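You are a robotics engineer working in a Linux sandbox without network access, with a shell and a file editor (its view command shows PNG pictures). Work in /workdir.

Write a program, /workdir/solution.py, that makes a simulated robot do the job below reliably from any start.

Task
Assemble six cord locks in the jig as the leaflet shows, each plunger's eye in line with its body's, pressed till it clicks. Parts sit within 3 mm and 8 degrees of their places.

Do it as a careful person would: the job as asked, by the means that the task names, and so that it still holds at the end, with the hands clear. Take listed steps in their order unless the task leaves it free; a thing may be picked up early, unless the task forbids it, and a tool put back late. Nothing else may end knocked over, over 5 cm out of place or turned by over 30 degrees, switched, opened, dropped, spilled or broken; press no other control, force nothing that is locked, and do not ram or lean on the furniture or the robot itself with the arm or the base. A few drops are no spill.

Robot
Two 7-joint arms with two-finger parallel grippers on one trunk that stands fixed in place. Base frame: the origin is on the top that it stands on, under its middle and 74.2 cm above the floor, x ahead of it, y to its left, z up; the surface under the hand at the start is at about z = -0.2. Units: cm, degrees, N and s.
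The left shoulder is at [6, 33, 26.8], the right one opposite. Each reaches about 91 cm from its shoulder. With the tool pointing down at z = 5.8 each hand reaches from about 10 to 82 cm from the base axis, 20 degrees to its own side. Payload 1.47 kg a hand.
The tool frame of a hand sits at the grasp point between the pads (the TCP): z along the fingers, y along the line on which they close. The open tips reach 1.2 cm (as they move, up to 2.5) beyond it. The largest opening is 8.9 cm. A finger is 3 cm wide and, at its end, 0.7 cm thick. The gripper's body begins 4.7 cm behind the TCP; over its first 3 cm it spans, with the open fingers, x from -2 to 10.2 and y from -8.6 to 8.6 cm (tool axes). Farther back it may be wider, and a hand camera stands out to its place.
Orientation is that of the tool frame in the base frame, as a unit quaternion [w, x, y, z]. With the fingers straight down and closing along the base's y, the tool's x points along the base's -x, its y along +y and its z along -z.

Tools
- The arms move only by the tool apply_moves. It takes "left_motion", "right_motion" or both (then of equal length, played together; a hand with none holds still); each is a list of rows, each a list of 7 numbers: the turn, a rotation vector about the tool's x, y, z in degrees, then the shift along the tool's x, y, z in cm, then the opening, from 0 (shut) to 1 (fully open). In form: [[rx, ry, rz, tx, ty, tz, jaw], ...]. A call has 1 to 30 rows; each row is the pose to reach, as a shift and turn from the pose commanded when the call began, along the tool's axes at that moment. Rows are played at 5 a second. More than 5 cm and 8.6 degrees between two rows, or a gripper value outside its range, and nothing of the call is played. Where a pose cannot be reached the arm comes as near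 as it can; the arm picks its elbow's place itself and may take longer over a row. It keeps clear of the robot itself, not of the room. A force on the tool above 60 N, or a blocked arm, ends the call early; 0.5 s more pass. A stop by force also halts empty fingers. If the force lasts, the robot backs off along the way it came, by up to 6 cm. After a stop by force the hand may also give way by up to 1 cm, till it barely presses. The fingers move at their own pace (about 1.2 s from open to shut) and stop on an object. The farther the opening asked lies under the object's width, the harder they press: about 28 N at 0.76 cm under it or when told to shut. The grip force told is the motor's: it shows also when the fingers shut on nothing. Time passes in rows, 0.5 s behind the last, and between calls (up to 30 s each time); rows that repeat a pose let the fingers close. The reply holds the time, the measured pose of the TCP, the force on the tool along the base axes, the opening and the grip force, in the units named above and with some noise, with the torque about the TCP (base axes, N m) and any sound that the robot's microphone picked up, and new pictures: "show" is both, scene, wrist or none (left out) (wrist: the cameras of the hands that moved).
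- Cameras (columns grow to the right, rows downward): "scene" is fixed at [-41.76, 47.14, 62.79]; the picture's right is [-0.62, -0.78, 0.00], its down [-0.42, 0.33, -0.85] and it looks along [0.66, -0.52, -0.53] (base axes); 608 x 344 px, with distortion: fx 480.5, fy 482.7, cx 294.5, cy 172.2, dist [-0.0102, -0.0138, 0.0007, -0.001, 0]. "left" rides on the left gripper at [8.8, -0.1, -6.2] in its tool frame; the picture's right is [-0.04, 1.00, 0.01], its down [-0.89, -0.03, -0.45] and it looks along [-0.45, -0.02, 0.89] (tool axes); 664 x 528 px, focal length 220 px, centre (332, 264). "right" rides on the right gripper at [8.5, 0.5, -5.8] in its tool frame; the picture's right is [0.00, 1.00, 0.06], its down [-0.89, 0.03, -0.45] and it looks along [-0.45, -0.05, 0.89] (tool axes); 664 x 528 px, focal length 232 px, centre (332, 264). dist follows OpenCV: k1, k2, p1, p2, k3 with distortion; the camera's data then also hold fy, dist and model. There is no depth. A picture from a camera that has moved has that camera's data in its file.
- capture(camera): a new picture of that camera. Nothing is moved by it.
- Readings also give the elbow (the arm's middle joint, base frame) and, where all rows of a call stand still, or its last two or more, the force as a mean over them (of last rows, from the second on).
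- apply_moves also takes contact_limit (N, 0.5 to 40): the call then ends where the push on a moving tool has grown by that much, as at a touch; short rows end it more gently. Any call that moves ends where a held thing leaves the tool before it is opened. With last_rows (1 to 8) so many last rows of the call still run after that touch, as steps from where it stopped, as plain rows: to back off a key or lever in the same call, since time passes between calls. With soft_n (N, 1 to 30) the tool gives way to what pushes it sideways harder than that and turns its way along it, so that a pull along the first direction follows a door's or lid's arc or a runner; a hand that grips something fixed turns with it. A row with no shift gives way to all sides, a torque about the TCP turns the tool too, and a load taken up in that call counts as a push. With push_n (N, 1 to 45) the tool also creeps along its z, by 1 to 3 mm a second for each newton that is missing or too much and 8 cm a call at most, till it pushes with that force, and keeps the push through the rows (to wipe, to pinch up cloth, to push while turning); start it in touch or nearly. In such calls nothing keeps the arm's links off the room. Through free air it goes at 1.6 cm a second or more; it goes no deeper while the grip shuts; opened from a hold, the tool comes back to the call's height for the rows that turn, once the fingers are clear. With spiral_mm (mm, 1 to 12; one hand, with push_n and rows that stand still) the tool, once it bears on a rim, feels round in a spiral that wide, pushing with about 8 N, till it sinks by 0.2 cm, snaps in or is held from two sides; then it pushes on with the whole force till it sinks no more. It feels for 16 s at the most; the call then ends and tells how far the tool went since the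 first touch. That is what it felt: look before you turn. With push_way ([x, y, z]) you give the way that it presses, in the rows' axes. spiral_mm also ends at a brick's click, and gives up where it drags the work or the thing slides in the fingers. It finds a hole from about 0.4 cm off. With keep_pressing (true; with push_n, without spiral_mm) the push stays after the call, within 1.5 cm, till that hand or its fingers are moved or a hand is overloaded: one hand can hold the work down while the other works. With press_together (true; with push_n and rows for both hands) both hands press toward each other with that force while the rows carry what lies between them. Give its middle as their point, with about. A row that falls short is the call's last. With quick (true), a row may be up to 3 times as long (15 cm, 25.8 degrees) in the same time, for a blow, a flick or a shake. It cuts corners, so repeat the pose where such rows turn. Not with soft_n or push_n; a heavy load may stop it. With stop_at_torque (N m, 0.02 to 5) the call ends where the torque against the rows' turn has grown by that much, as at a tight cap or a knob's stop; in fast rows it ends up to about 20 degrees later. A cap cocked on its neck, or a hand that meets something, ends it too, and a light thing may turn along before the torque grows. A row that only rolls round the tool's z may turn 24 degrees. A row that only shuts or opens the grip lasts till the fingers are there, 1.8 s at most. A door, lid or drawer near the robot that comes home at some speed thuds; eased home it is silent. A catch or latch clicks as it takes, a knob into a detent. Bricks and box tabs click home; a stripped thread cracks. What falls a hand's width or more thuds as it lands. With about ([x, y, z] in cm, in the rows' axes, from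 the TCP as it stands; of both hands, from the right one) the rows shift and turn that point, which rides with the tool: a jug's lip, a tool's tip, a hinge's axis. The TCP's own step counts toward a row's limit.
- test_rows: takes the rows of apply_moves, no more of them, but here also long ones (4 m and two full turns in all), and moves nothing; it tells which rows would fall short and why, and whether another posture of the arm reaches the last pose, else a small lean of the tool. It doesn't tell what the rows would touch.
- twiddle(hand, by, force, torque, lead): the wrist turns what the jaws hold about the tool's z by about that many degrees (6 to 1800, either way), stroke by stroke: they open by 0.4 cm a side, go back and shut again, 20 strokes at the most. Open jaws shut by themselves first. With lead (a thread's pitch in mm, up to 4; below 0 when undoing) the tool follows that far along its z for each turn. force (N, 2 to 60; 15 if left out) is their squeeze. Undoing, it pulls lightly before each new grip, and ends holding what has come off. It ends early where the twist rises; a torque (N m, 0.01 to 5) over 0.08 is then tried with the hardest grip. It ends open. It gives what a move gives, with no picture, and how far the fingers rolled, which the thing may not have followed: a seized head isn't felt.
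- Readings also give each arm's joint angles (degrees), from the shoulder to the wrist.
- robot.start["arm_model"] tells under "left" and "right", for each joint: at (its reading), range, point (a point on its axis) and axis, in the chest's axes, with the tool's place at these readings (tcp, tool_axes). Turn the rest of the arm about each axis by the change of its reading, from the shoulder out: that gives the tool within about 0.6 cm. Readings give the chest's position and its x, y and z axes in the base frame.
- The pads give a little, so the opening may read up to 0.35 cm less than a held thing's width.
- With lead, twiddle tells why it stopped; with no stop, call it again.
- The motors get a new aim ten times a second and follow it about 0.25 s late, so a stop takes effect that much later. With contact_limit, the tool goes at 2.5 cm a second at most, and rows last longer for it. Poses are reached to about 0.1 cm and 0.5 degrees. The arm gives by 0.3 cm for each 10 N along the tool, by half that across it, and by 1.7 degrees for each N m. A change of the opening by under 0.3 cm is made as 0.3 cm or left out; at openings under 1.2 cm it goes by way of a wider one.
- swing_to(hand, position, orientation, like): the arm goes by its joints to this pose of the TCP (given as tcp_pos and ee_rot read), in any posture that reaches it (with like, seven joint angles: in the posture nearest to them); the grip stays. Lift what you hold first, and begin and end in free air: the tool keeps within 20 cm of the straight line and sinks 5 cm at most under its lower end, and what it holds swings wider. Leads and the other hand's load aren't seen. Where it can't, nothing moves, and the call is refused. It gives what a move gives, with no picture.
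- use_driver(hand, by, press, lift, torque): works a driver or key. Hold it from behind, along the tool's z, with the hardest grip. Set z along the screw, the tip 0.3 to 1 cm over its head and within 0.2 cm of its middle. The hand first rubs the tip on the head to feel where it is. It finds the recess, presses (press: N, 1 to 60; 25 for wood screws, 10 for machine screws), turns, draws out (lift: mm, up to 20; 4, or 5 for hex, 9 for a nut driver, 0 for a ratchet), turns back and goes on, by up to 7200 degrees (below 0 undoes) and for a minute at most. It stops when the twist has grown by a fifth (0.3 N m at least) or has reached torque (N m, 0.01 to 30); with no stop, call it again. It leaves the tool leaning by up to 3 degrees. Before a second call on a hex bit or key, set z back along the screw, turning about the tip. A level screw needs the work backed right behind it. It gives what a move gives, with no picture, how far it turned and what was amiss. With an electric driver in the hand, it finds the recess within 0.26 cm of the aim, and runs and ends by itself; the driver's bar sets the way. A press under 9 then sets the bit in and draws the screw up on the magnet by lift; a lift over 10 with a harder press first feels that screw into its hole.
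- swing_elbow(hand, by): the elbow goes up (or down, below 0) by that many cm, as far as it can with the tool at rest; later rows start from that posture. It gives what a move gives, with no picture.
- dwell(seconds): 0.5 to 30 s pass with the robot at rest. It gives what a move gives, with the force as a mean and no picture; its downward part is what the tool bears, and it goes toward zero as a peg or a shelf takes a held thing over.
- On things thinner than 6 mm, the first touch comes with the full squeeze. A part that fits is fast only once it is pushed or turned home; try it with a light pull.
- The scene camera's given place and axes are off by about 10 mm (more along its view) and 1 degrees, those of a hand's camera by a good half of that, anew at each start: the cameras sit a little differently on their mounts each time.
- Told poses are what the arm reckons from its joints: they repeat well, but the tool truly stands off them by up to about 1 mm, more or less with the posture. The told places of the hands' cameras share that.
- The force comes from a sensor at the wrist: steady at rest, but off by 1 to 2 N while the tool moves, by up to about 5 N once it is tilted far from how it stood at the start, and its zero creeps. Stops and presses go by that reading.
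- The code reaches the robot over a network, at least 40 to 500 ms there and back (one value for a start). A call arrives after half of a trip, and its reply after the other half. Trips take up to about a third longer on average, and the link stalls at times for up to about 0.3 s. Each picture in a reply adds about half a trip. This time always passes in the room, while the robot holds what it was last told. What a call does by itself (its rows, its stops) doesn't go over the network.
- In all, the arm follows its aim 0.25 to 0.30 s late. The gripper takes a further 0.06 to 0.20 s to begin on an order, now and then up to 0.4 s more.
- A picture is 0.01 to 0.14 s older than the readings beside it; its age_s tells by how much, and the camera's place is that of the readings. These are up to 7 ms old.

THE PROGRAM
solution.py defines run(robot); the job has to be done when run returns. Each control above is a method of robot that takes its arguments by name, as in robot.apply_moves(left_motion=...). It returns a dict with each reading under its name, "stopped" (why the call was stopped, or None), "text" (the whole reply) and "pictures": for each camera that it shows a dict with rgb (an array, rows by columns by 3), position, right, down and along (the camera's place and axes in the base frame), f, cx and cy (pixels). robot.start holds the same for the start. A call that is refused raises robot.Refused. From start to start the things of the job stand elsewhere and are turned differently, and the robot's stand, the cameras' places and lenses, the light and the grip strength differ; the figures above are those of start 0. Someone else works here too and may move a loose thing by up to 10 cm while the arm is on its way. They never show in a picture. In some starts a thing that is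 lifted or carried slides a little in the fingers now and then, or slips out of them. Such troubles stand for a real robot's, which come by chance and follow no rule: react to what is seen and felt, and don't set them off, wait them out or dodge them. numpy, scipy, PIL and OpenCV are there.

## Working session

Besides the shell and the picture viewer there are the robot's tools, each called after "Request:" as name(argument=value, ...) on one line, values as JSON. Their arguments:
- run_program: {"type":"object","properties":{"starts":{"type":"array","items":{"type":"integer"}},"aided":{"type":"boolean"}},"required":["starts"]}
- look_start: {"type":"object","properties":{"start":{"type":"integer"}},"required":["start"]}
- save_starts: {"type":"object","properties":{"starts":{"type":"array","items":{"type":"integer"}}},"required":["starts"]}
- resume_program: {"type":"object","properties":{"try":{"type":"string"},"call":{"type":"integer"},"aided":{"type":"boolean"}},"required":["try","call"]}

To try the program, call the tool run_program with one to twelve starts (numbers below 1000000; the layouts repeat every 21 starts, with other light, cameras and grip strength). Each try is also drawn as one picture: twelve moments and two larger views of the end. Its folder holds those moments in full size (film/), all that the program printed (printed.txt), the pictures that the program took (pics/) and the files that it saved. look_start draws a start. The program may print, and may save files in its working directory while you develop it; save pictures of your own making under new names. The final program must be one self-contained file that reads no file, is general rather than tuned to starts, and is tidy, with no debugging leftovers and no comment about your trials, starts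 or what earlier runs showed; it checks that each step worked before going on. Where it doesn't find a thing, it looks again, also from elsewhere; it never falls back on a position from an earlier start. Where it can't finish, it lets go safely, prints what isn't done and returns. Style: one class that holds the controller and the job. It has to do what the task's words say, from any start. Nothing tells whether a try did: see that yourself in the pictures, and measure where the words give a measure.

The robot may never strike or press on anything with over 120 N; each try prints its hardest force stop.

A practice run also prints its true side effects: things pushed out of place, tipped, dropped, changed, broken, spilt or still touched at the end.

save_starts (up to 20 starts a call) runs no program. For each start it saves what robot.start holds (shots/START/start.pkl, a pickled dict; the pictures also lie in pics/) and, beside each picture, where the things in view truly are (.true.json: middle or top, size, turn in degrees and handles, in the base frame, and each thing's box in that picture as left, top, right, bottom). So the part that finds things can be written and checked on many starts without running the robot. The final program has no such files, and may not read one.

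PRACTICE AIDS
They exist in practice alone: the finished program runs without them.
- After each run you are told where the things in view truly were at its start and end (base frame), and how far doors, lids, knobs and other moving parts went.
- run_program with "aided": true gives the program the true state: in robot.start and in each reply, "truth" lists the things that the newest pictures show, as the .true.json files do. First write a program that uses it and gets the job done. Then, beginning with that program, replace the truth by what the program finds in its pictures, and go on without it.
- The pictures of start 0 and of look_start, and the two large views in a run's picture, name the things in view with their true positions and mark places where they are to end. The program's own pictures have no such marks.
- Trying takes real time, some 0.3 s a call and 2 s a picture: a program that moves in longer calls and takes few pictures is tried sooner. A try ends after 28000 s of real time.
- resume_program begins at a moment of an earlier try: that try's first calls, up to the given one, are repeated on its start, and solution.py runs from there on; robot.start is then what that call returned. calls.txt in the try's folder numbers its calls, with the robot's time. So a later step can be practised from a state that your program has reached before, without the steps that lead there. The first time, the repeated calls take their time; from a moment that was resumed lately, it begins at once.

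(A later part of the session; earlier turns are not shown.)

```bash
cd /workdir && cmp solution.py dev/final_v6.py && python3 dev/verify.py 057 /tmp/v1.png 80025,36.3,-24.9,46.5,-39.3 81077,28.7,3.0,23.6,-16.2 82114,28.5,-18.2,31.1,-36.0 83172,25.1,7.4,21.2,-11.3 && python3 dev/verify.py 057 /tmp/v2.png 84224,30.4,-9.3,35.2,-27.7 85260,23.4,21.3,25.0,2.7 86311,27.4,11.1,30.3,-8.1 87362,28.7,9.7,31.3,-8.6 && python3 dev/verify.py 057 /tmp/v3.png 88413,26.9,15.8,27.8,-2.6 89465,27.6,6.6,28.1,-12.9 90516,16.1,16.6,20.3,-2.6 && python3 dev/verify.py 054 /tmp/v4.png 64058,28.1,14.8,26.7,-5.1 65109,21.4,18.7,25.1,-1.4; ls -la /tmp/v*.png
```

```text
-rw-r--r-- 1 agent agent 2298574 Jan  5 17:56 /tmp/v1.png
-rw-r--r-- 1 agent agent 2047740 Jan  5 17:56 /tmp/v2.png
-rw-r--r-- 1 agent agent 1451915 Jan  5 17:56 /tmp/v3.png
-rw-r--r-- 1 agent agent  969751 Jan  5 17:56 /tmp/v4.png
```

View /tmp/v1.png

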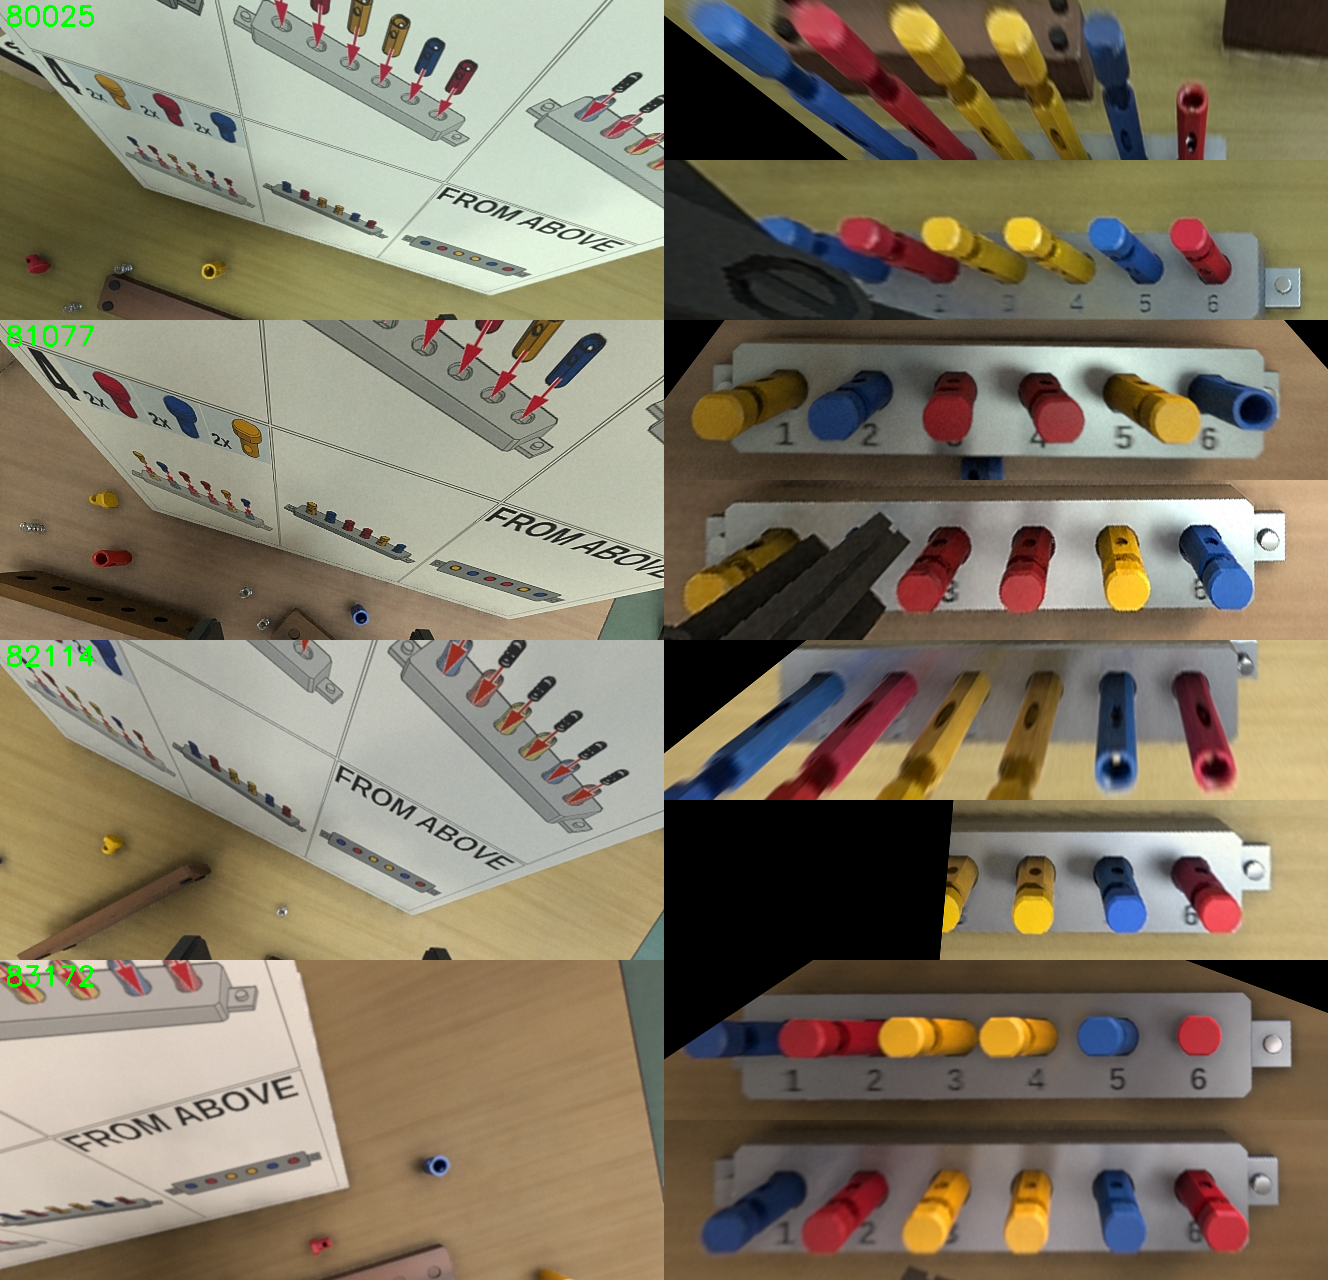

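View /tmp/v2.png

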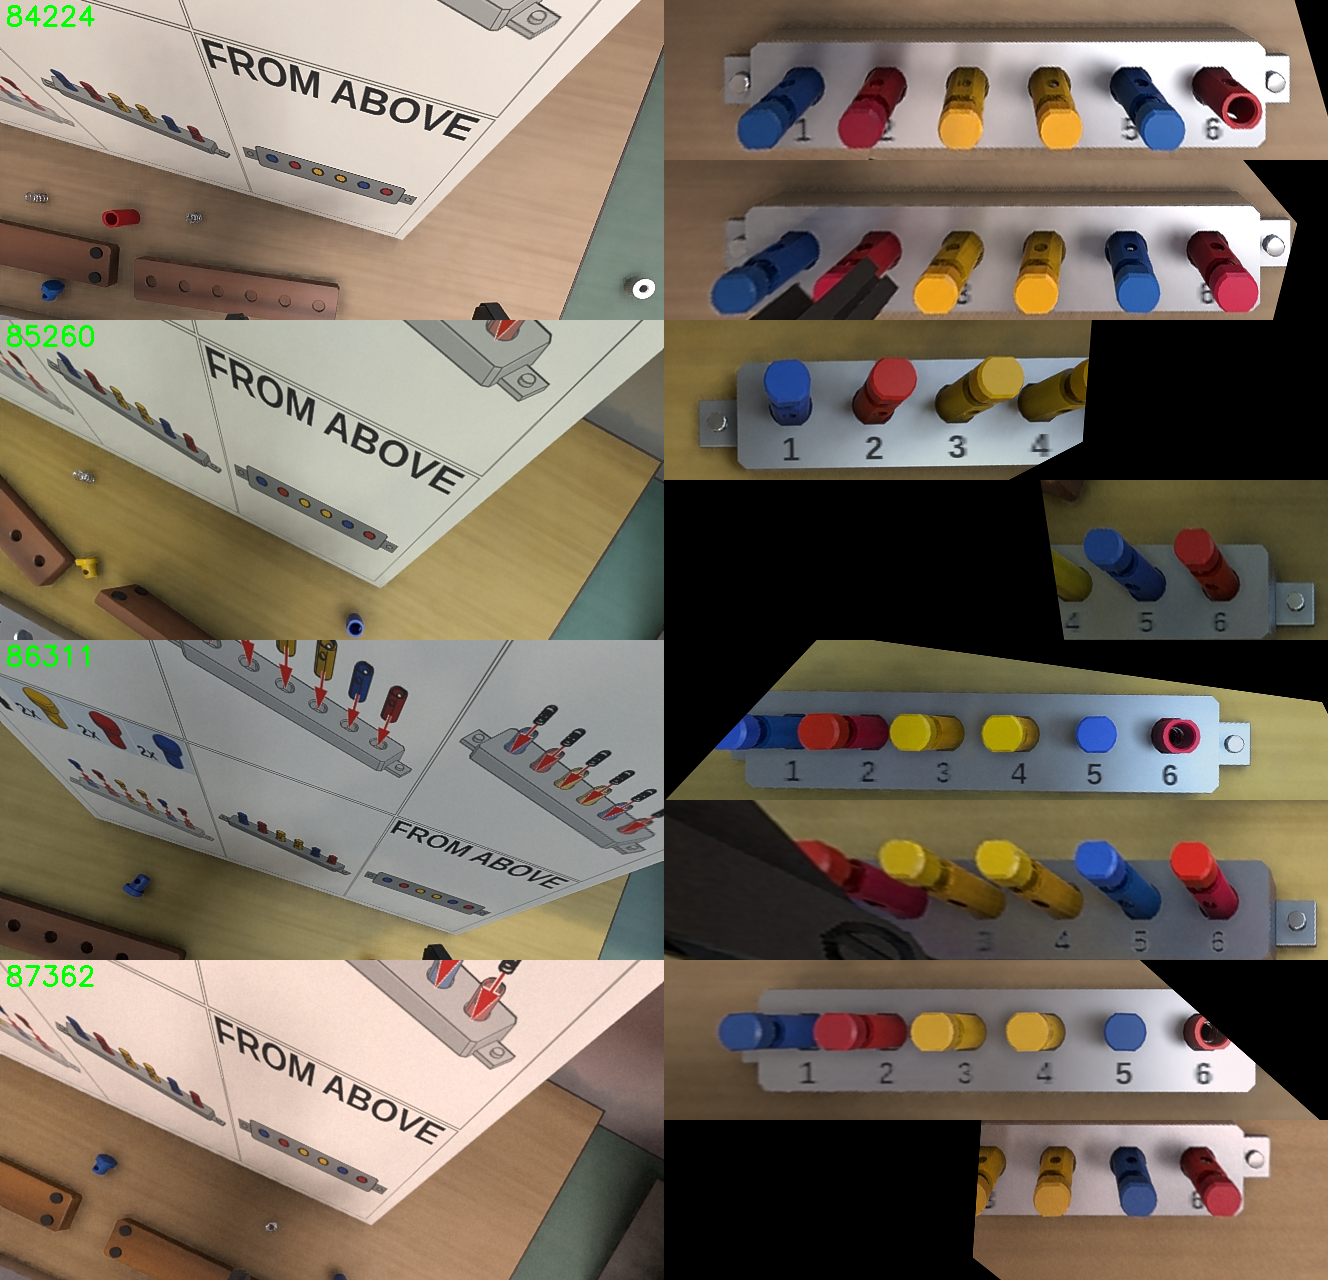

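View /tmp/v3.png

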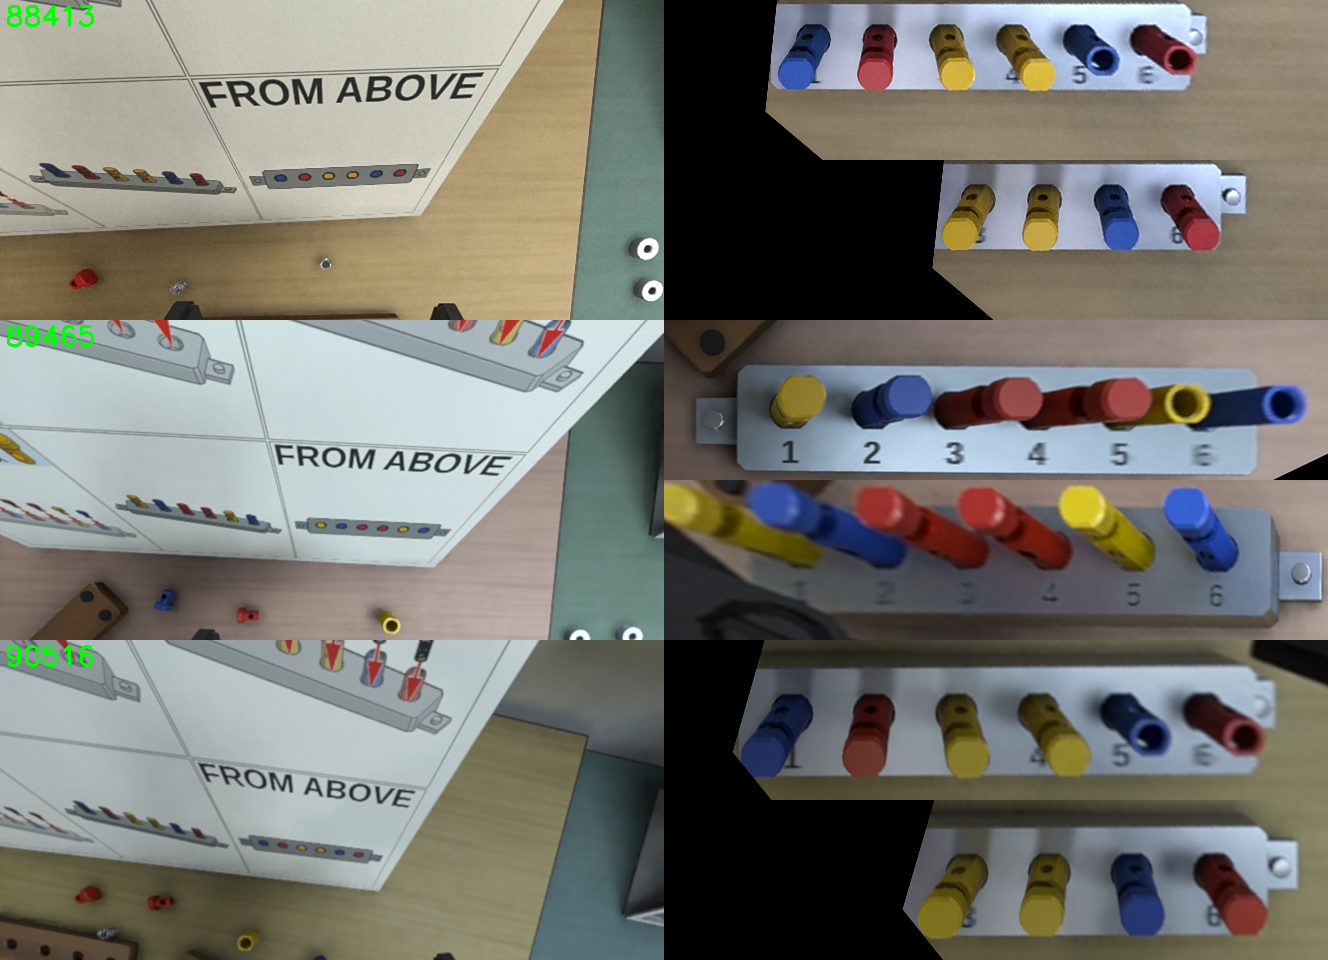

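View /tmp/v4.png

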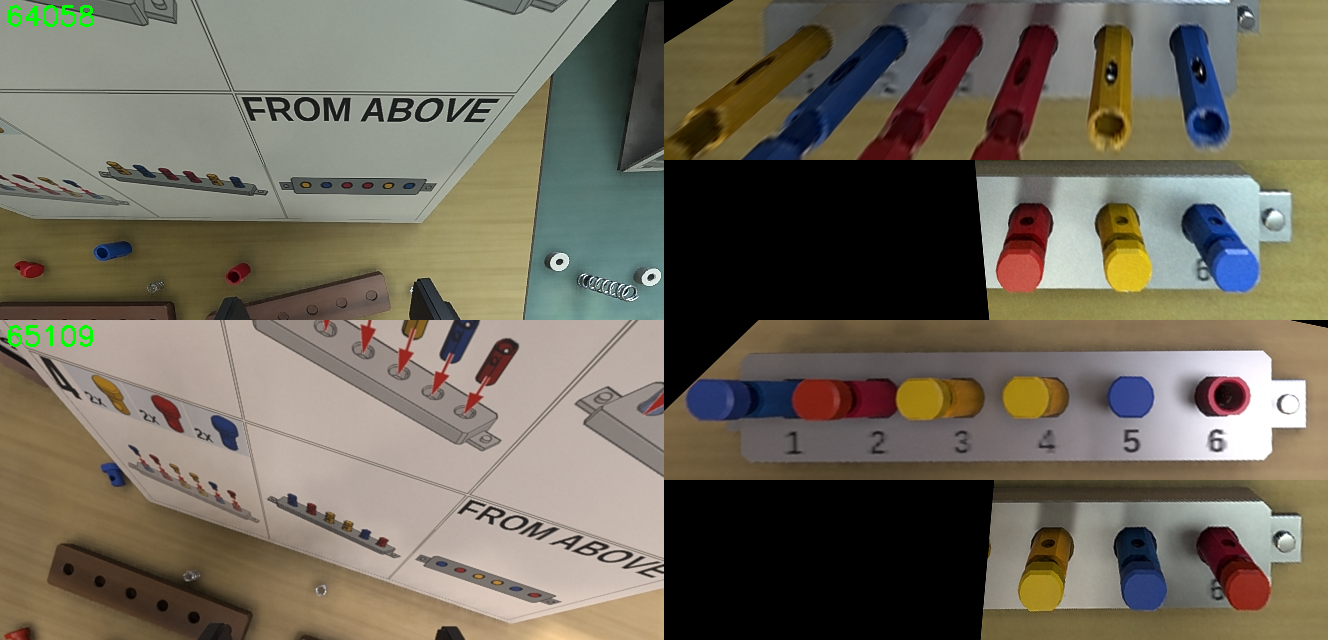

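Request:
run_program(starts=[91567,92618,93669,94720,95771,96823,97876,98928,99979,101030])

```text
start 91567: the program ran to its end; ended at 2530 s after 1094 calls; force stops 0; side effects: none; picture: runs/058_start91567/film.png
truly, at the start (base frame, cm): cord lock body middle [19.5, 1.2, 0.6], turned -173.0 degrees; small spring middle [44.4, -20.3, 0.0], turned -23.0 degrees; cord lock body middle [22.8, -14.2, 0.6], turned -139.0 degrees; small spring middle [26.4, -29.4, 0.0], turned 100.0 degrees; cord lock body middle [5.5, -14.3, 0.6], turned 98.0 degrees; small spring middle [32.2, -21.6, 0.0], turned 51.0 degrees; cord lock body middle [42.3, -17.0, 0.6], turned -133.0 degrees; small spring middle [30.7, 3.7, 0.0], turned -32.0 degrees; cord lock body middle [13.8, 2.8, 0.6], turned 125.0 degrees; small spring middle [40.0, -28.7, 0.0], turned 157.0 degrees; cord lock body middle [44.1, -3.3, 0.6], turned 93.0 degrees; small spring middle [31.1, -16.3, 0.0], turned -131.0 degrees; loose plunger middle [32.7, -5.1, 0.0], turned -96.0 degrees; loose plunger middle [18.3, 15.9, 0.0], turned 73.0 degrees; loose plunger middle [43.2, 3.4, 0.0], turned -67.0 degrees; loose plunger middle [28.7, 6.1, 0.0], turned 167.0 degrees
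truly, at the end (base frame, cm): cord lock body middle [25.6, 8.7, 1.2], turned 95.0 degrees; cord lock body middle [27.2, -9.4, 1.2], turned -85.0 degrees; cord lock body middle [26.7, -2.2, 1.2], turned -85.0 degrees; cord lock body middle [26.3, 1.5, 1.2], turned 95.0 degrees; cord lock body middle [26.9, -5.8, 1.2], turned 95.0 degrees; cord lock body middle [26.0, 5.1, 1.2], turned 95.0 degrees; loose plunger middle [25.6, 8.7, 2.4], turned -85.0 degrees; loose plunger middle [27.2, -9.4, 2.4], turned -86.0 degrees; loose plunger middle [26.3, 1.5, 2.4], turned -87.0 degrees; loose plunger middle [28.7, 6.1, 0.0], turned 167.0 degrees; loose plunger middle [26.9, -5.8, 2.4], turned -85.0 degrees; loose plunger middle [26.0, 5.1, 2.4], turned -86.0 degrees
Mishap: there is no room to grip the plunger
Mishap: there is no room to grip the plunger
Mishap: there is no room to grip the plunger
Mishap: there is no room to grip the plunger
Mishap: there is no room to grip the plunger
Mishap: there is no room to grip the plunger
Mishap: there is no room to grip the plunger
Mishap: there is no room to grip the plunger
Mishap: there is no room to grip the plunger
Mishap: there is no room to grip the plunger
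Mishap: there is no room to grip the plunger
Mishap: there is no room to grip the plunger
Mishap: there is no room to grip the plunger
Mishap: there is no room to grip the plunger
Mishap: there is no room to grip the plunger
Mishap: there is no room to grip the plunger
Done: the blue cord lock in nest 1.
Done: the red cord lock in nest 2.
Done: the yellow cord lock in nest 3.
Not done: nest 4 has no plunger.
Done: the blue cord lock in nest 5.
Done: the red cord lock in nest 6.

start 92618: the program ran to its end; ended at 1658 s after 724 calls; force stops 0; side effects: none; picture: runs/058_start92618/film.png
truly, at the start (base frame, cm): cord lock body middle [25.0, -22.5, 1.0], turned -94.0 degrees; small spring middle [31.8, 7.7, 0.3], turned 129.0 degrees; cord lock body middle [46.0, 4.5, 1.0], turned 116.0 degrees; cord lock body middle [41.7, -9.3, 1.0], turned -50.0 degrees; small spring middle [30.0, -21.8, 0.3], turned 36.0 degrees; cord lock body middle [27.9, -24.8, 1.0], turned -131.0 degrees; small spring middle [41.0, 1.4, 0.3], turned -107.0 degrees; cord lock body middle [7.8, -20.6, 1.0], turned -173.0 degrees; small spring middle [36.8, -29.7, 0.3], turned 135.0 degrees; cord lock body middle [21.9, 3.7, 1.0], turned -115.0 degrees; loose plunger middle [18.1, 1.5, 0.4], turned -103.0 degrees; loose plunger middle [14.7, -3.5, 0.4], turned -175.0 degrees; loose plunger middle [18.8, 11.1, 0.4], turned -26.0 degrees; loose plunger middle [45.4, 16.9, 0.4], turned -27.0 degrees; loose plunger middle [25.7, 18.7, 0.4], turned -82.0 degrees; loose plunger middle [11.4, -9.1, 0.4], turned 103.0 degrees
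truly, at the end (base frame, cm): cord lock body middle [28.3, 15.1, 1.7], turned 85.0 degrees; cord lock body middle [28.0, 11.1, 1.7], turned -95.0 degrees; cord lock body middle [27.7, 7.0, 1.7], turned -94.0 degrees; cord lock body middle [27.4, 3.0, 1.7], turned -94.0 degrees; cord lock body middle [27.0, -1.0, 1.7], turned 85.0 degrees; cord lock body middle [26.7, -5.1, 1.7], turned 86.0 degrees; loose plunger middle [28.0, 11.1, 3.0], turned 85.0 degrees; loose plunger middle [27.7, 7.0, 3.0], turned -97.0 degrees; loose plunger middle [27.4, 3.0, 3.0], turned -96.0 degrees; loose plunger middle [27.0, -1.0, 3.0], turned -94.0 degrees; loose plunger middle [26.7, -5.1, 3.0], turned -95.0 degrees
Mishap: the spring is not where it was
Done: the yellow cord lock in nest 1.
Done: the blue cord lock in nest 2.
Done: the red cord lock in nest 3.
Done: the red cord lock in nest 4.
Done: the yellow cord lock in nest 5.
Done: the blue cord lock in nest 6.

start 93669: the program ran to its end; ended at 1559 s after 692 calls; force stops 0; side effects: none; picture: runs/058_start93669/film.png
truly, at the start (base frame, cm): cord lock body middle [17.4, 12.9, 1.0], turned -86.0 degrees; small spring middle [20.0, -1.0, 0.3], turned 3.0 degrees; cord lock body middle [30.5, -5.5, 1.0], turned 14.0 degrees; small spring middle [35.6, 16.4, 0.3], turned -133.0 degrees; cord lock body middle [19.8, -6.1, 1.0], turned 48.0 degrees; small spring middle [31.2, -20.0, 0.3], turned -20.0 degrees; cord lock body middle [20.1, -29.5, 1.0], turned 32.0 degrees; small spring middle [27.2, -10.7, 0.1], turned 43.0 degrees; cord lock body middle [37.8, -23.8, 1.0], turned -80.0 degrees; small spring middle [31.4, -9.8, 0.3], turned 29.0 degrees; cord lock body middle [27.5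, 5.5, 1.0], turned 156.0 degrees; small spring middle [41.5, 3.4, 0.3], turned -135.0 degrees; loose plunger middle [19.2, 30.3, 0.3], turned 134.0 degrees; loose plunger middle [26.9, -8.5, 0.3], turned -70.0 degrees; loose plunger middle [24.7, -11.9, 0.3], turned -115.0 degrees; loose plunger middle [38.9, 30.1, 0.3], turned -3.0 degrees
truly, at the end (base frame, cm): cord lock body middle [24.4, 2.6, 1.6], turned 101.0 degrees; cord lock body middle [22.1, 14.7, 1.6], turned 101.0 degrees; cord lock body middle [22.9, 10.7, 1.6], turned 101.0 degrees; cord lock body middle [23.7, 6.6, 1.6], turned -78.0 degrees; cord lock body middle [21.3, 18.8, 1.6], turned 101.0 degrees; cord lock body middle [25.2, -1.4, 1.6], turned 101.0 degrees; loose plunger middle [21.3, 18.8, 3.0], turned 101.0 degrees; loose plunger middle [22.1, 14.7, 3.0], turned -80.0 degrees; loose plunger middle [23.7, 6.6, 3.0], turned 102.0 degrees; loose plunger middle [22.9, 10.7, 3.0], turned -79.0 degrees; loose plunger middle [24.4, 2.6, 3.0], turned 101.0 degrees; loose plunger middle [25.2, -1.4, 3.0], turned -79.0 degrees
Done: the blue cord lock in nest 1.
Done: the red cord lock in nest 2.
Done: the yellow cord lock in nest 3.
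Done: the yellow cord lock in nest 4.
Done: the blue cord lock in nest 5.
Done: the red cord lock in nest 6.

start 94720: the program ran to its end; ended at 1622 s after 721 calls; force stops 0; side effects: none; picture: runs/058_start94720/film.png
truly, at the start (base frame, cm): cord lock body middle [24.6, -17.5, 0.9], turned -92.0 degrees; cord lock body middle [23.0, -25.6, 0.9], turned 70.0 degrees; small spring middle [33.5, -19.3, 0.2], turned 80.0 degrees; cord lock body middle [15.6, 15.9, 0.9], turned 71.0 degrees; small spring middle [41.1, -1.2, 0.2], turned 166.0 degrees; cord lock body middle [9.9, -15.0, 0.9], turned 158.0 degrees; small spring middle [29.2, 2.4, 0.2], turned 0.0 degrees; cord lock body middle [20.2, -9.6, 0.9], turned 89.0 degrees; cord lock body middle [8.0, -11.4, 0.9], turned 98.0 degrees; loose plunger middle [30.0, -10.7, 0.2], turned -98.0 degrees; loose plunger middle [18.4, 29.7, 0.2], turned -53.0 degrees; loose plunger middle [13.7, 3.1, 0.3], turned -144.0 degrees; loose plunger middle [29.4, 11.9, 0.2], turned -48.0 degrees; loose plunger middle [19.9, 9.2, 0.2], turned -43.0 degrees; loose plunger middle [29.2, 6.5, 0.2], turned 99.0 degrees; plunger rack middle [34.8, 18.8, 1.8], turned -87.0 degrees
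truly, at the end (base frame, cm): cord lock body middle [25.0, 4.2, 1.5], turned -87.0 degrees; cord lock body middle [25.1, 0.2, 1.5], turned -88.0 degrees; cord lock body middle [24.8, 12.1, 1.5], turned -89.0 degrees; cord lock body middle [24.9, 8.2, 1.5], turned -88.0 degrees; cord lock body middle [24.5, 20.0, 1.5], turned 92.0 degrees; cord lock body middle [24.7, 16.1, 1.5], turned 92.0 degrees; loose plunger middle [24.5, 20.0, 2.8], turned -90.0 degrees; loose plunger middle [24.7, 16.1, 2.8], turned -89.0 degrees; loose plunger middle [24.8, 12.1, 2.8], turned -88.0 degrees; loose plunger middle [24.9, 8.2, 2.8], turned 92.0 degrees; loose plunger middle [25.0, 4.2, 2.8], turned 93.0 degrees; loose plunger middle [25.1, 0.2, 2.8], turned -86.0 degrees
Mishap: the part slipped out of the fingers
Done: the blue cord lock in nest 1.
Done: the red cord lock in nest 2.
Done: the yellow cord lock in nest 3.
Done: the yellow cord lock in nest 4.
Done: the blue cord lock in nest 5.
Done: the red cord lock in nest 6.

start 95771: the program ran to its end; ended at 1408 s after 719 calls; force stops 0; side effects: none; picture: runs/058_start95771/film.png
truly, at the start (base frame, cm): cord lock body middle [41.1, -30.2, 0.6], turned -131.0 degrees; cord lock body middle [40.8, -14.8, 0.6], turned 167.0 degrees; small spring middle [41.9, 22.2, -0.1], turned -20.0 degrees; cord lock body middle [24.2, -20.8, 0.6], turned -80.0 degrees; small spring middle [32.0, -34.8, -0.1], turned 139.0 degrees; cord lock body middle [15.9, -29.4, 0.6], turned 39.0 degrees; small spring middle [44.7, 0.5, -0.1], turned 89.0 degrees; cord lock body middle [32.2, -6.5, 0.6], turned 71.0 degrees; small spring middle [47.1, -35.1, -0.1], turned 175.0 degrees; cord lock body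 middle [10.5, -23.3, 0.6], turned 110.0 degrees; small spring middle [42.2, -5.7, -0.1], turned -4.0 degrees; loose plunger middle [24.9, -25.8, 0.0], turned 78.0 degrees; loose plunger middle [31.1, 21.0, 0.0], turned -178.0 degrees; loose plunger middle [45.8, 6.0, 0.0], turned 121.0 degrees; loose plunger middle [19.4, -17.6, 0.0], turned -53.0 degrees; loose plunger middle [48.4, 20.5, 0.0], turned -29.0 degrees
truly, at the end (base frame, cm): cord lock body middle [26.9, -7.2, 1.2], turned -101.0 degrees; cord lock body middle [27.6, -3.6, 1.2], turned -100.0 degrees; cord lock body middle [26.2, -10.9, 1.2], turned 79.0 degrees; loose plunger middle [29.7, 7.4, 2.4], turned 78.0 degrees; loose plunger middle [29.0, 3.8, 2.4], turned 78.0 degrees; loose plunger middle [28.3, 0.1, 2.4], turned -100.0 degrees; loose plunger middle [27.6, -3.6, 2.4], turned -101.0 degrees; loose plunger middle [26.9, -7.2, 2.4], turned -101.0 degrees; loose plunger middle [26.2, -10.9, 2.4], turned -100.0 degrees
Done: the blue cord lock in nest 1.
Done: the red cord lock in nest 2.
Done: the yellow cord lock in nest 3.
Done: the yellow cord lock in nest 4.
Done: the blue cord lock in nest 5.
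Done: the red cord lock in nest 6.

start 96823: the program ran to its end; ended at 1814 s after 768 calls; force stops 0; side effects: none; picture: runs/058_start96823/film.png
truly, at the start (base frame, cm): small spring middle [30.8, 2.7, 0.5], turned -55.0 degrees; cord lock body middle [27.2, 6.4, 1.2], turned -90.0 degrees; small spring middle [28.8, 1.6, 0.3], turned -91.0 degrees; cord lock body middle [24.9, -12.9, 1.2], turned -7.0 degrees; small spring middle [36.2, -23.6, 0.5], turned 82.0 degrees; cord lock body middle [38.7, -8.7, 1.2], turned 28.0 degrees; small spring middle [19.4, 5.4, 0.5], turned -73.0 degrees; cord lock body middle [17.7, -20.2, 1.2], turned -38.0 degrees; small spring middle [20.5, -4.5, 0.5], turned 145.0 degrees; cord lock body middle [23.0, -27.1, 1.2], turned 12.0 degrees; loose plunger middle [25.3, 37.0, 0.5], turned -33.0 degrees; loose plunger middle [38.6, -19.5, 0.5], turned 99.0 degrees; loose plunger middle [13.6, 16.7, 0.5], turned 122.0 degrees; loose plunger middle [14.6, 12.1, 0.5], turned -36.0 degrees; loose plunger middle [39.3, 17.2, 0.5], turned 30.0 degrees; loose plunger middle [38.6, 2.8, 0.5], turned 98.0 degrees
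truly, at the end (base frame, cm): cord lock body middle [23.6, 20.2, 1.8], turned 90.0 degrees; cord lock body middle [23.4, 0.2, 1.8], turned 90.0 degrees; cord lock body middle [23.5, 8.2, 1.8], turned 89.0 degrees; cord lock body middle [23.5, 12.2, 1.8], turned -91.0 degrees; cord lock body middle [23.5, 4.2, 1.8], turned -90.0 degrees; cord lock body middle [23.6, 16.2, 1.8], turned -90.0 degrees; loose plunger middle [23.5, 4.2, 3.2], turned -93.0 degrees; loose plunger middle [23.4, 0.2, 3.2], turned -90.0 degrees; loose plunger middle [23.5, 8.2, 3.2], turned -91.0 degrees; loose plunger middle [23.5, 12.2, 3.2], turned 89.0 degrees; loose plunger middle [23.6, 20.2, 3.2], turned -90.0 degrees; loose plunger middle [23.6, 16.2, 3.2], turned 89.0 degrees
Done: the yellow cord lock in nest 1.
Done: the blue cord lock in nest 2.
Done: the red cord lock in nest 3.
Done: the red cord lock in nest 4.
Done: the yellow cord lock in nest 5.
Done: the blue cord lock in nest 6.

start 97876: the program ran to its end; ended at 1766 s after 820 calls; force stops 0; side effects: none; picture: runs/058_start97876/film.png
truly, at the start (base frame, cm): cord lock body middle [31.7, -25.8, 1.0], turned 175.0 degrees; cord lock body middle [9.2, 5.3, 1.0], turned -124.0 degrees; cord lock body middle [1.4, -20.6, 1.0], turned 70.0 degrees; cord lock body middle [1.0, -7.9, 1.0], turned -145.0 degrees; cord lock body middle [23.8, -24.7, 1.0], turned -59.0 degrees; small spring middle [38.1, -0.6, 0.3], turned -68.0 degrees; cord lock body middle [35.8, -25.4, 1.0], turned -68.0 degrees; loose plunger middle [27.2, 20.3, 0.3], turned 108.0 degrees; loose plunger middle [41.0, 25.6, 0.3], turned -50.0 degrees; loose plunger middle [25.1, 26.9, 0.3], turned 122.0 degrees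; loose plunger middle [27.8, 5.0, 0.3], turned -82.0 degrees; loose plunger middle [45.7, 12.3, 0.3], turned 88.0 degrees; loose plunger middle [9.2, 14.7, 0.3], turned 171.0 degrees; leaflet middle [53.0, -11.3, 12.1], turned -101.0 degrees; spring rack middle [31.7, -11.7, 0.4], turned -95.0 degrees; plunger rack middle [33.9, 13.2, 0.4], turned -95.0 degrees
truly, at the end (base frame, cm): cord lock body middle [23.2, 0.5, 1.6], turned 85.0 degrees; cord lock body middle [24.2, 11.7, 1.6], turned -95.0 degrees; cord lock body middle [23.8, 8.0, 1.6], turned -95.0 degrees; cord lock body middle [23.5, 4.3, 1.6], turned -96.0 degrees; cord lock body middle [24.5, 15.4, 1.6], turned -95.0 degrees; cord lock body middle [22.8, -3.2, 1.6], turned 85.0 degrees; loose plunger middle [23.2, 0.5, 2.8], turned -96.0 degrees; loose plunger middle [22.8, -3.2, 2.8], turned -96.0 degrees; loose plunger middle [23.8, 8.0, 2.8], turned -95.0 degrees; loose plunger middle [23.5, 4.3, 2.8], turned -95.0 degrees; loose plunger middle [24.5, 15.4, 2.8], turned -94.0 degrees; loose plunger middle [24.2, 11.7, 2.8], turned -100.0 degrees
Done: the blue cord lock in nest 1.
Done: the red cord lock in nest 2.
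Done: the yellow cord lock in nest 3.
Done: the yellow cord lock in nest 4.
Done: the blue cord lock in nest 5.
Done: the red cord lock in nest 6.

start 98928: the program ran to its end; ended at 1961 s after 788 calls; force stops 0; side effects: none; picture: runs/058_start98928/film.png
truly, at the start (base frame, cm): cord lock body middle [18.8, 2.6, 0.8], turned -180.0 degrees; small spring middle [30.2, 1.0, 0.2], turned -55.0 degrees; cord lock body middle [38.5, -25.0, 0.8], turned 85.0 degrees; small spring middle [29.5, -17.0, 0.2], turned 27.0 degrees; cord lock body middle [40.9, -13.3, 0.8], turned -85.0 degrees; small spring middle [16.6, -2.7, 0.2], turned 82.0 degrees; cord lock body middle [35.1, -0.8, 0.8], turned -35.0 degrees; cord lock body middle [19.1, -24.7, 0.8], turned 160.0 degrees; small spring middle [22.4, -9.4, 0.2], turned 144.0 degrees; cord lock body middle [18.7, -35.1, 0.8], turned -168.0 degrees; small spring middle [36.1, -30.8, 0.2], turned 162.0 degrees; loose plunger middle [31.2, 6.1, 0.2], turned -154.0 degrees; loose plunger middle [16.6, -15.0, 0.2], turned 97.0 degrees; loose plunger middle [42.6, 4.1, 0.2], turned 32.0 degrees; loose plunger middle [15.5, 8.8, 0.2], turned 60.0 degrees; loose plunger middle [42.9, -10.4, 0.2], turned -32.0 degrees
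truly, at the end (base frame, cm): cord lock body middle [25.5, -1.4, 1.4], turned 89.0 degrees; loose plunger middle [25.5, -1.4, 2.6], turned -91.0 degrees; loose plunger middle [25.4, -5.0, 2.6], turned -92.0 degrees
Mishap: the part slipped out of the fingers
Mishap: the part slipped out of the fingers
Done: the blue cord lock in nest 1.
Done: the red cord lock in nest 2.
Done: the yellow cord lock in nest 3.
Done: the yellow cord lock in nest 4.
Done: the blue cord lock in nest 5.
Done: the red cord lock in nest 6.

start 99979: the program ran to its end; ended at 1358 s after 690 calls; force stops 0; side effects: none; picture: runs/058_start99979/film.png
truly, at the start (base frame, cm): cord lock body middle [26.9, -11.7, 1.1], turned 99.0 degrees; small spring middle [30.7, 29.6, 0.5], turned -56.0 degrees; cord lock body middle [31.9, 17.5, 1.1], turned 10.0 degrees; small spring middle [19.9, 1.6, 0.5], turned -62.0 degrees; cord lock body middle [18.2, 9.3, 1.1], turned 45.0 degrees; small spring middle [30.5, -9.1, 0.5], turned -20.0 degrees; cord lock body middle [12.5, -3.0, 1.1], turned -153.0 degrees; small spring middle [35.9, 7.3, 0.5], turned 70.0 degrees; cord lock body middle [36.1, -31.9, 1.1], turned 96.0 degrees; small spring middle [39.6, -22.4, 0.5], turned -141.0 degrees; cord lock body middle [25.1, 5.5, 1.1], turned 108.0 degrees; small spring middle [45.6, 1.4, 0.5], turned -28.0 degrees; loose plunger middle [36.3, -26.9, 0.5], turned -62.0 degrees; loose plunger middle [34.2, -12.0, 0.5], turned -169.0 degrees; loose plunger middle [34.3, -0.9, 0.5], turned 28.0 degrees; loose plunger middle [44.8, 24.1, 0.5], turned -65.0 degrees
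truly, at the end (base frame, cm): cord lock body middle [29.6, 2.8, 1.8], turned 97.0 degrees; cord lock body middle [30.1, -1.2, 1.8], turned -83.0 degrees; loose plunger middle [30.1, -1.2, 3.2], turned -83.0 degrees; loose plunger middle [29.6, 2.8, 3.2], turned -81.0 degrees
Mishap: the part slipped out of the fingers
Done: the blue cord lock in nest 1.
Done: the red cord lock in nest 2.
Done: the yellow cord lock in nest 3.
Done: the yellow cord lock in nest 4.
Done: the blue cord lock in nest 5.
Done: the red cord lock in nest 6.

start 101030: the program ran to its end; ended at 1434 s after 709 calls; force stops 0; side effects: none; picture: runs/058_start101030/film.png
truly, at the start (base frame, cm): cord lock body middle [20.1, 10.1, 0.9], turned -64.0 degrees; small spring middle [28.0, -7.5, 0.3], turned 74.0 degrees; cord lock body middle [9.5, 1.1, 0.9], turned -74.0 degrees; small spring middle [30.4, 4.9, 0.3], turned -49.0 degrees; cord lock body middle [18.8, -3.9, 0.9], turned -82.0 degrees; small spring middle [30.1, 1.1, 0.3], turned 113.0 degrees; cord lock body middle [28.3, -27.1, 0.9], turned -2.0 degrees; small spring middle [39.9, -28.5, 0.3], turned -177.0 degrees; cord lock body middle [15.8, -16.4, 0.9], turned 126.0 degrees; small spring middle [41.2, 19.4, 0.3], turned 125.0 degrees; cord lock body middle [25.8, -10.4, 0.9], turned -18.0 degrees; small spring middle [24.8, -7.7, 0.3], turned 30.0 degrees; loose plunger middle [24.9, -23.3, 0.3], turned -176.0 degrees; loose plunger middle [39.5, 15.9, 0.3], turned -133.0 degrees; loose plunger middle [38.2, 31.8, 0.3], turned 47.0 degrees; loose plunger middle [51.3, 30.1, 0.3], turned -37.0 degrees
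truly, at the end (base frame, cm): cord lock body middle [25.4, 3.7, 1.4], turned -94.0 degrees; cord lock body middle [26.0, 14.2, 1.4], turned -92.0 degrees; cord lock body middle [25.8, 10.8, 1.4], turned -94.0 degrees; cord lock body middle [25.6, 7.2, 1.4], turned 86.0 degrees; cord lock body middle [26.3, 17.7, 1.4], turned 86.0 degrees; cord lock body middle [25.2, 0.2, 1.4], turned -93.0 degrees; loose plunger middle [25.4, 3.7, 2.6], turned -93.0 degrees; loose plunger middle [26.0, 14.2, 2.6], turned -94.0 degrees; loose plunger middle [25.8, 10.8, 2.6], turned -96.0 degrees; loose plunger middle [25.6, 7.2, 2.6], turned -91.0 degrees; loose plunger middle [26.3, 17.7, 2.6], turned -94.0 degrees; loose plunger middle [25.2, 0.2, 2.6], turned -90.0 degrees
Done: the blue cord lock in nest 1.
Done: the red cord lock in nest 2.
Done: the yellow cord lock in nest 3.
Done: the yellow cord lock in nest 4.
Done: the blue cord lock in nest 5.
Done: the red cord lock in nest 6.
```

```bash
cd /workdir && wc -l src/*.py solution.py && ls runs/058_start91567 && ls runs/058_start91567/pics | wc -l && cat dev/story.py && grep -n "no room" src/*.py
```

```text
    50 src/00_head.py
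    74 src/05_util.py
    73 src/07_shapes.py
    59 src/08_things.py
    33 src/10_init.py
   201 src/20_kin.py
   259 src/30_move.py
   137 src/40_camera.py
    60 src/45_fit.py
   203 src/50_survey.py
    31 src/52_leaflet.py
    45 src/54_racks.py
   261 src/56_parts.py
   137 src/60_plan.py
   201 src/70_handle.py
   210 src/80_job.py
  2021 solution.py
  4055 total
calls.txt
film
film.png
pics
printed.txt
solution.py
800
import sys, glob, json, cv2, numpy as np
d, out = sys.argv[1:3]; q = np.array(list(map(float, sys.argv[3].split(',')))); lo, hi = map(int, sys.argv[4].split(','))
span = float(sys.argv[5]) if len(sys.argv) > 5 else 5
P = sorted(glob.glob(d + '/pics/*.png'), key=lambda p: int(p.split('/')[-1].split('_')[0])); tiles = []
for p in P:
    n = int(p.split('/')[-1].split('_')[0])
    if not lo <= n <= hi or 'scene' in p: continue
    j = json.load(open(p[:-4] + '.json')); v = np.array([j['right'], j['down'], j['along']]) @ (q - j['position'])
    if v[2] < 3 or np.linalg.norm(v) > 30: continue
    u = v[:2] / v[2] * j['f'] + [j['cx'], j['cy']]
    if not (10 < u[0] < 654 and 10 < u[1] < 518): continue
    r = int(span * j['f'] / v[2])
    t = cv2.resize(cv2.getRectSubPix(cv2.imread(p), (2 * r, 2 * r), tuple(map(float, u))), (200, 200), interpolation=cv2.INTER_CUBIC)
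    cv2.putText(t, p.split('/')[-1][:-4], (3, 14), 0, 0.5, (0, 255, 0), 1); tiles.append(t)
print(len(tiles)); tiles = tiles[:42]
tiles += [tiles[0] * 0] * (-len(tiles) % 7)
cv2.imwrite(out, np.vstack([np.hstack(tiles[i:i + 7]) for i in range(0, len(tiles), 7)]))
src/80_job.py:80:            raise RuntimeError(f"there is no room to grip the {part.kind}")
```

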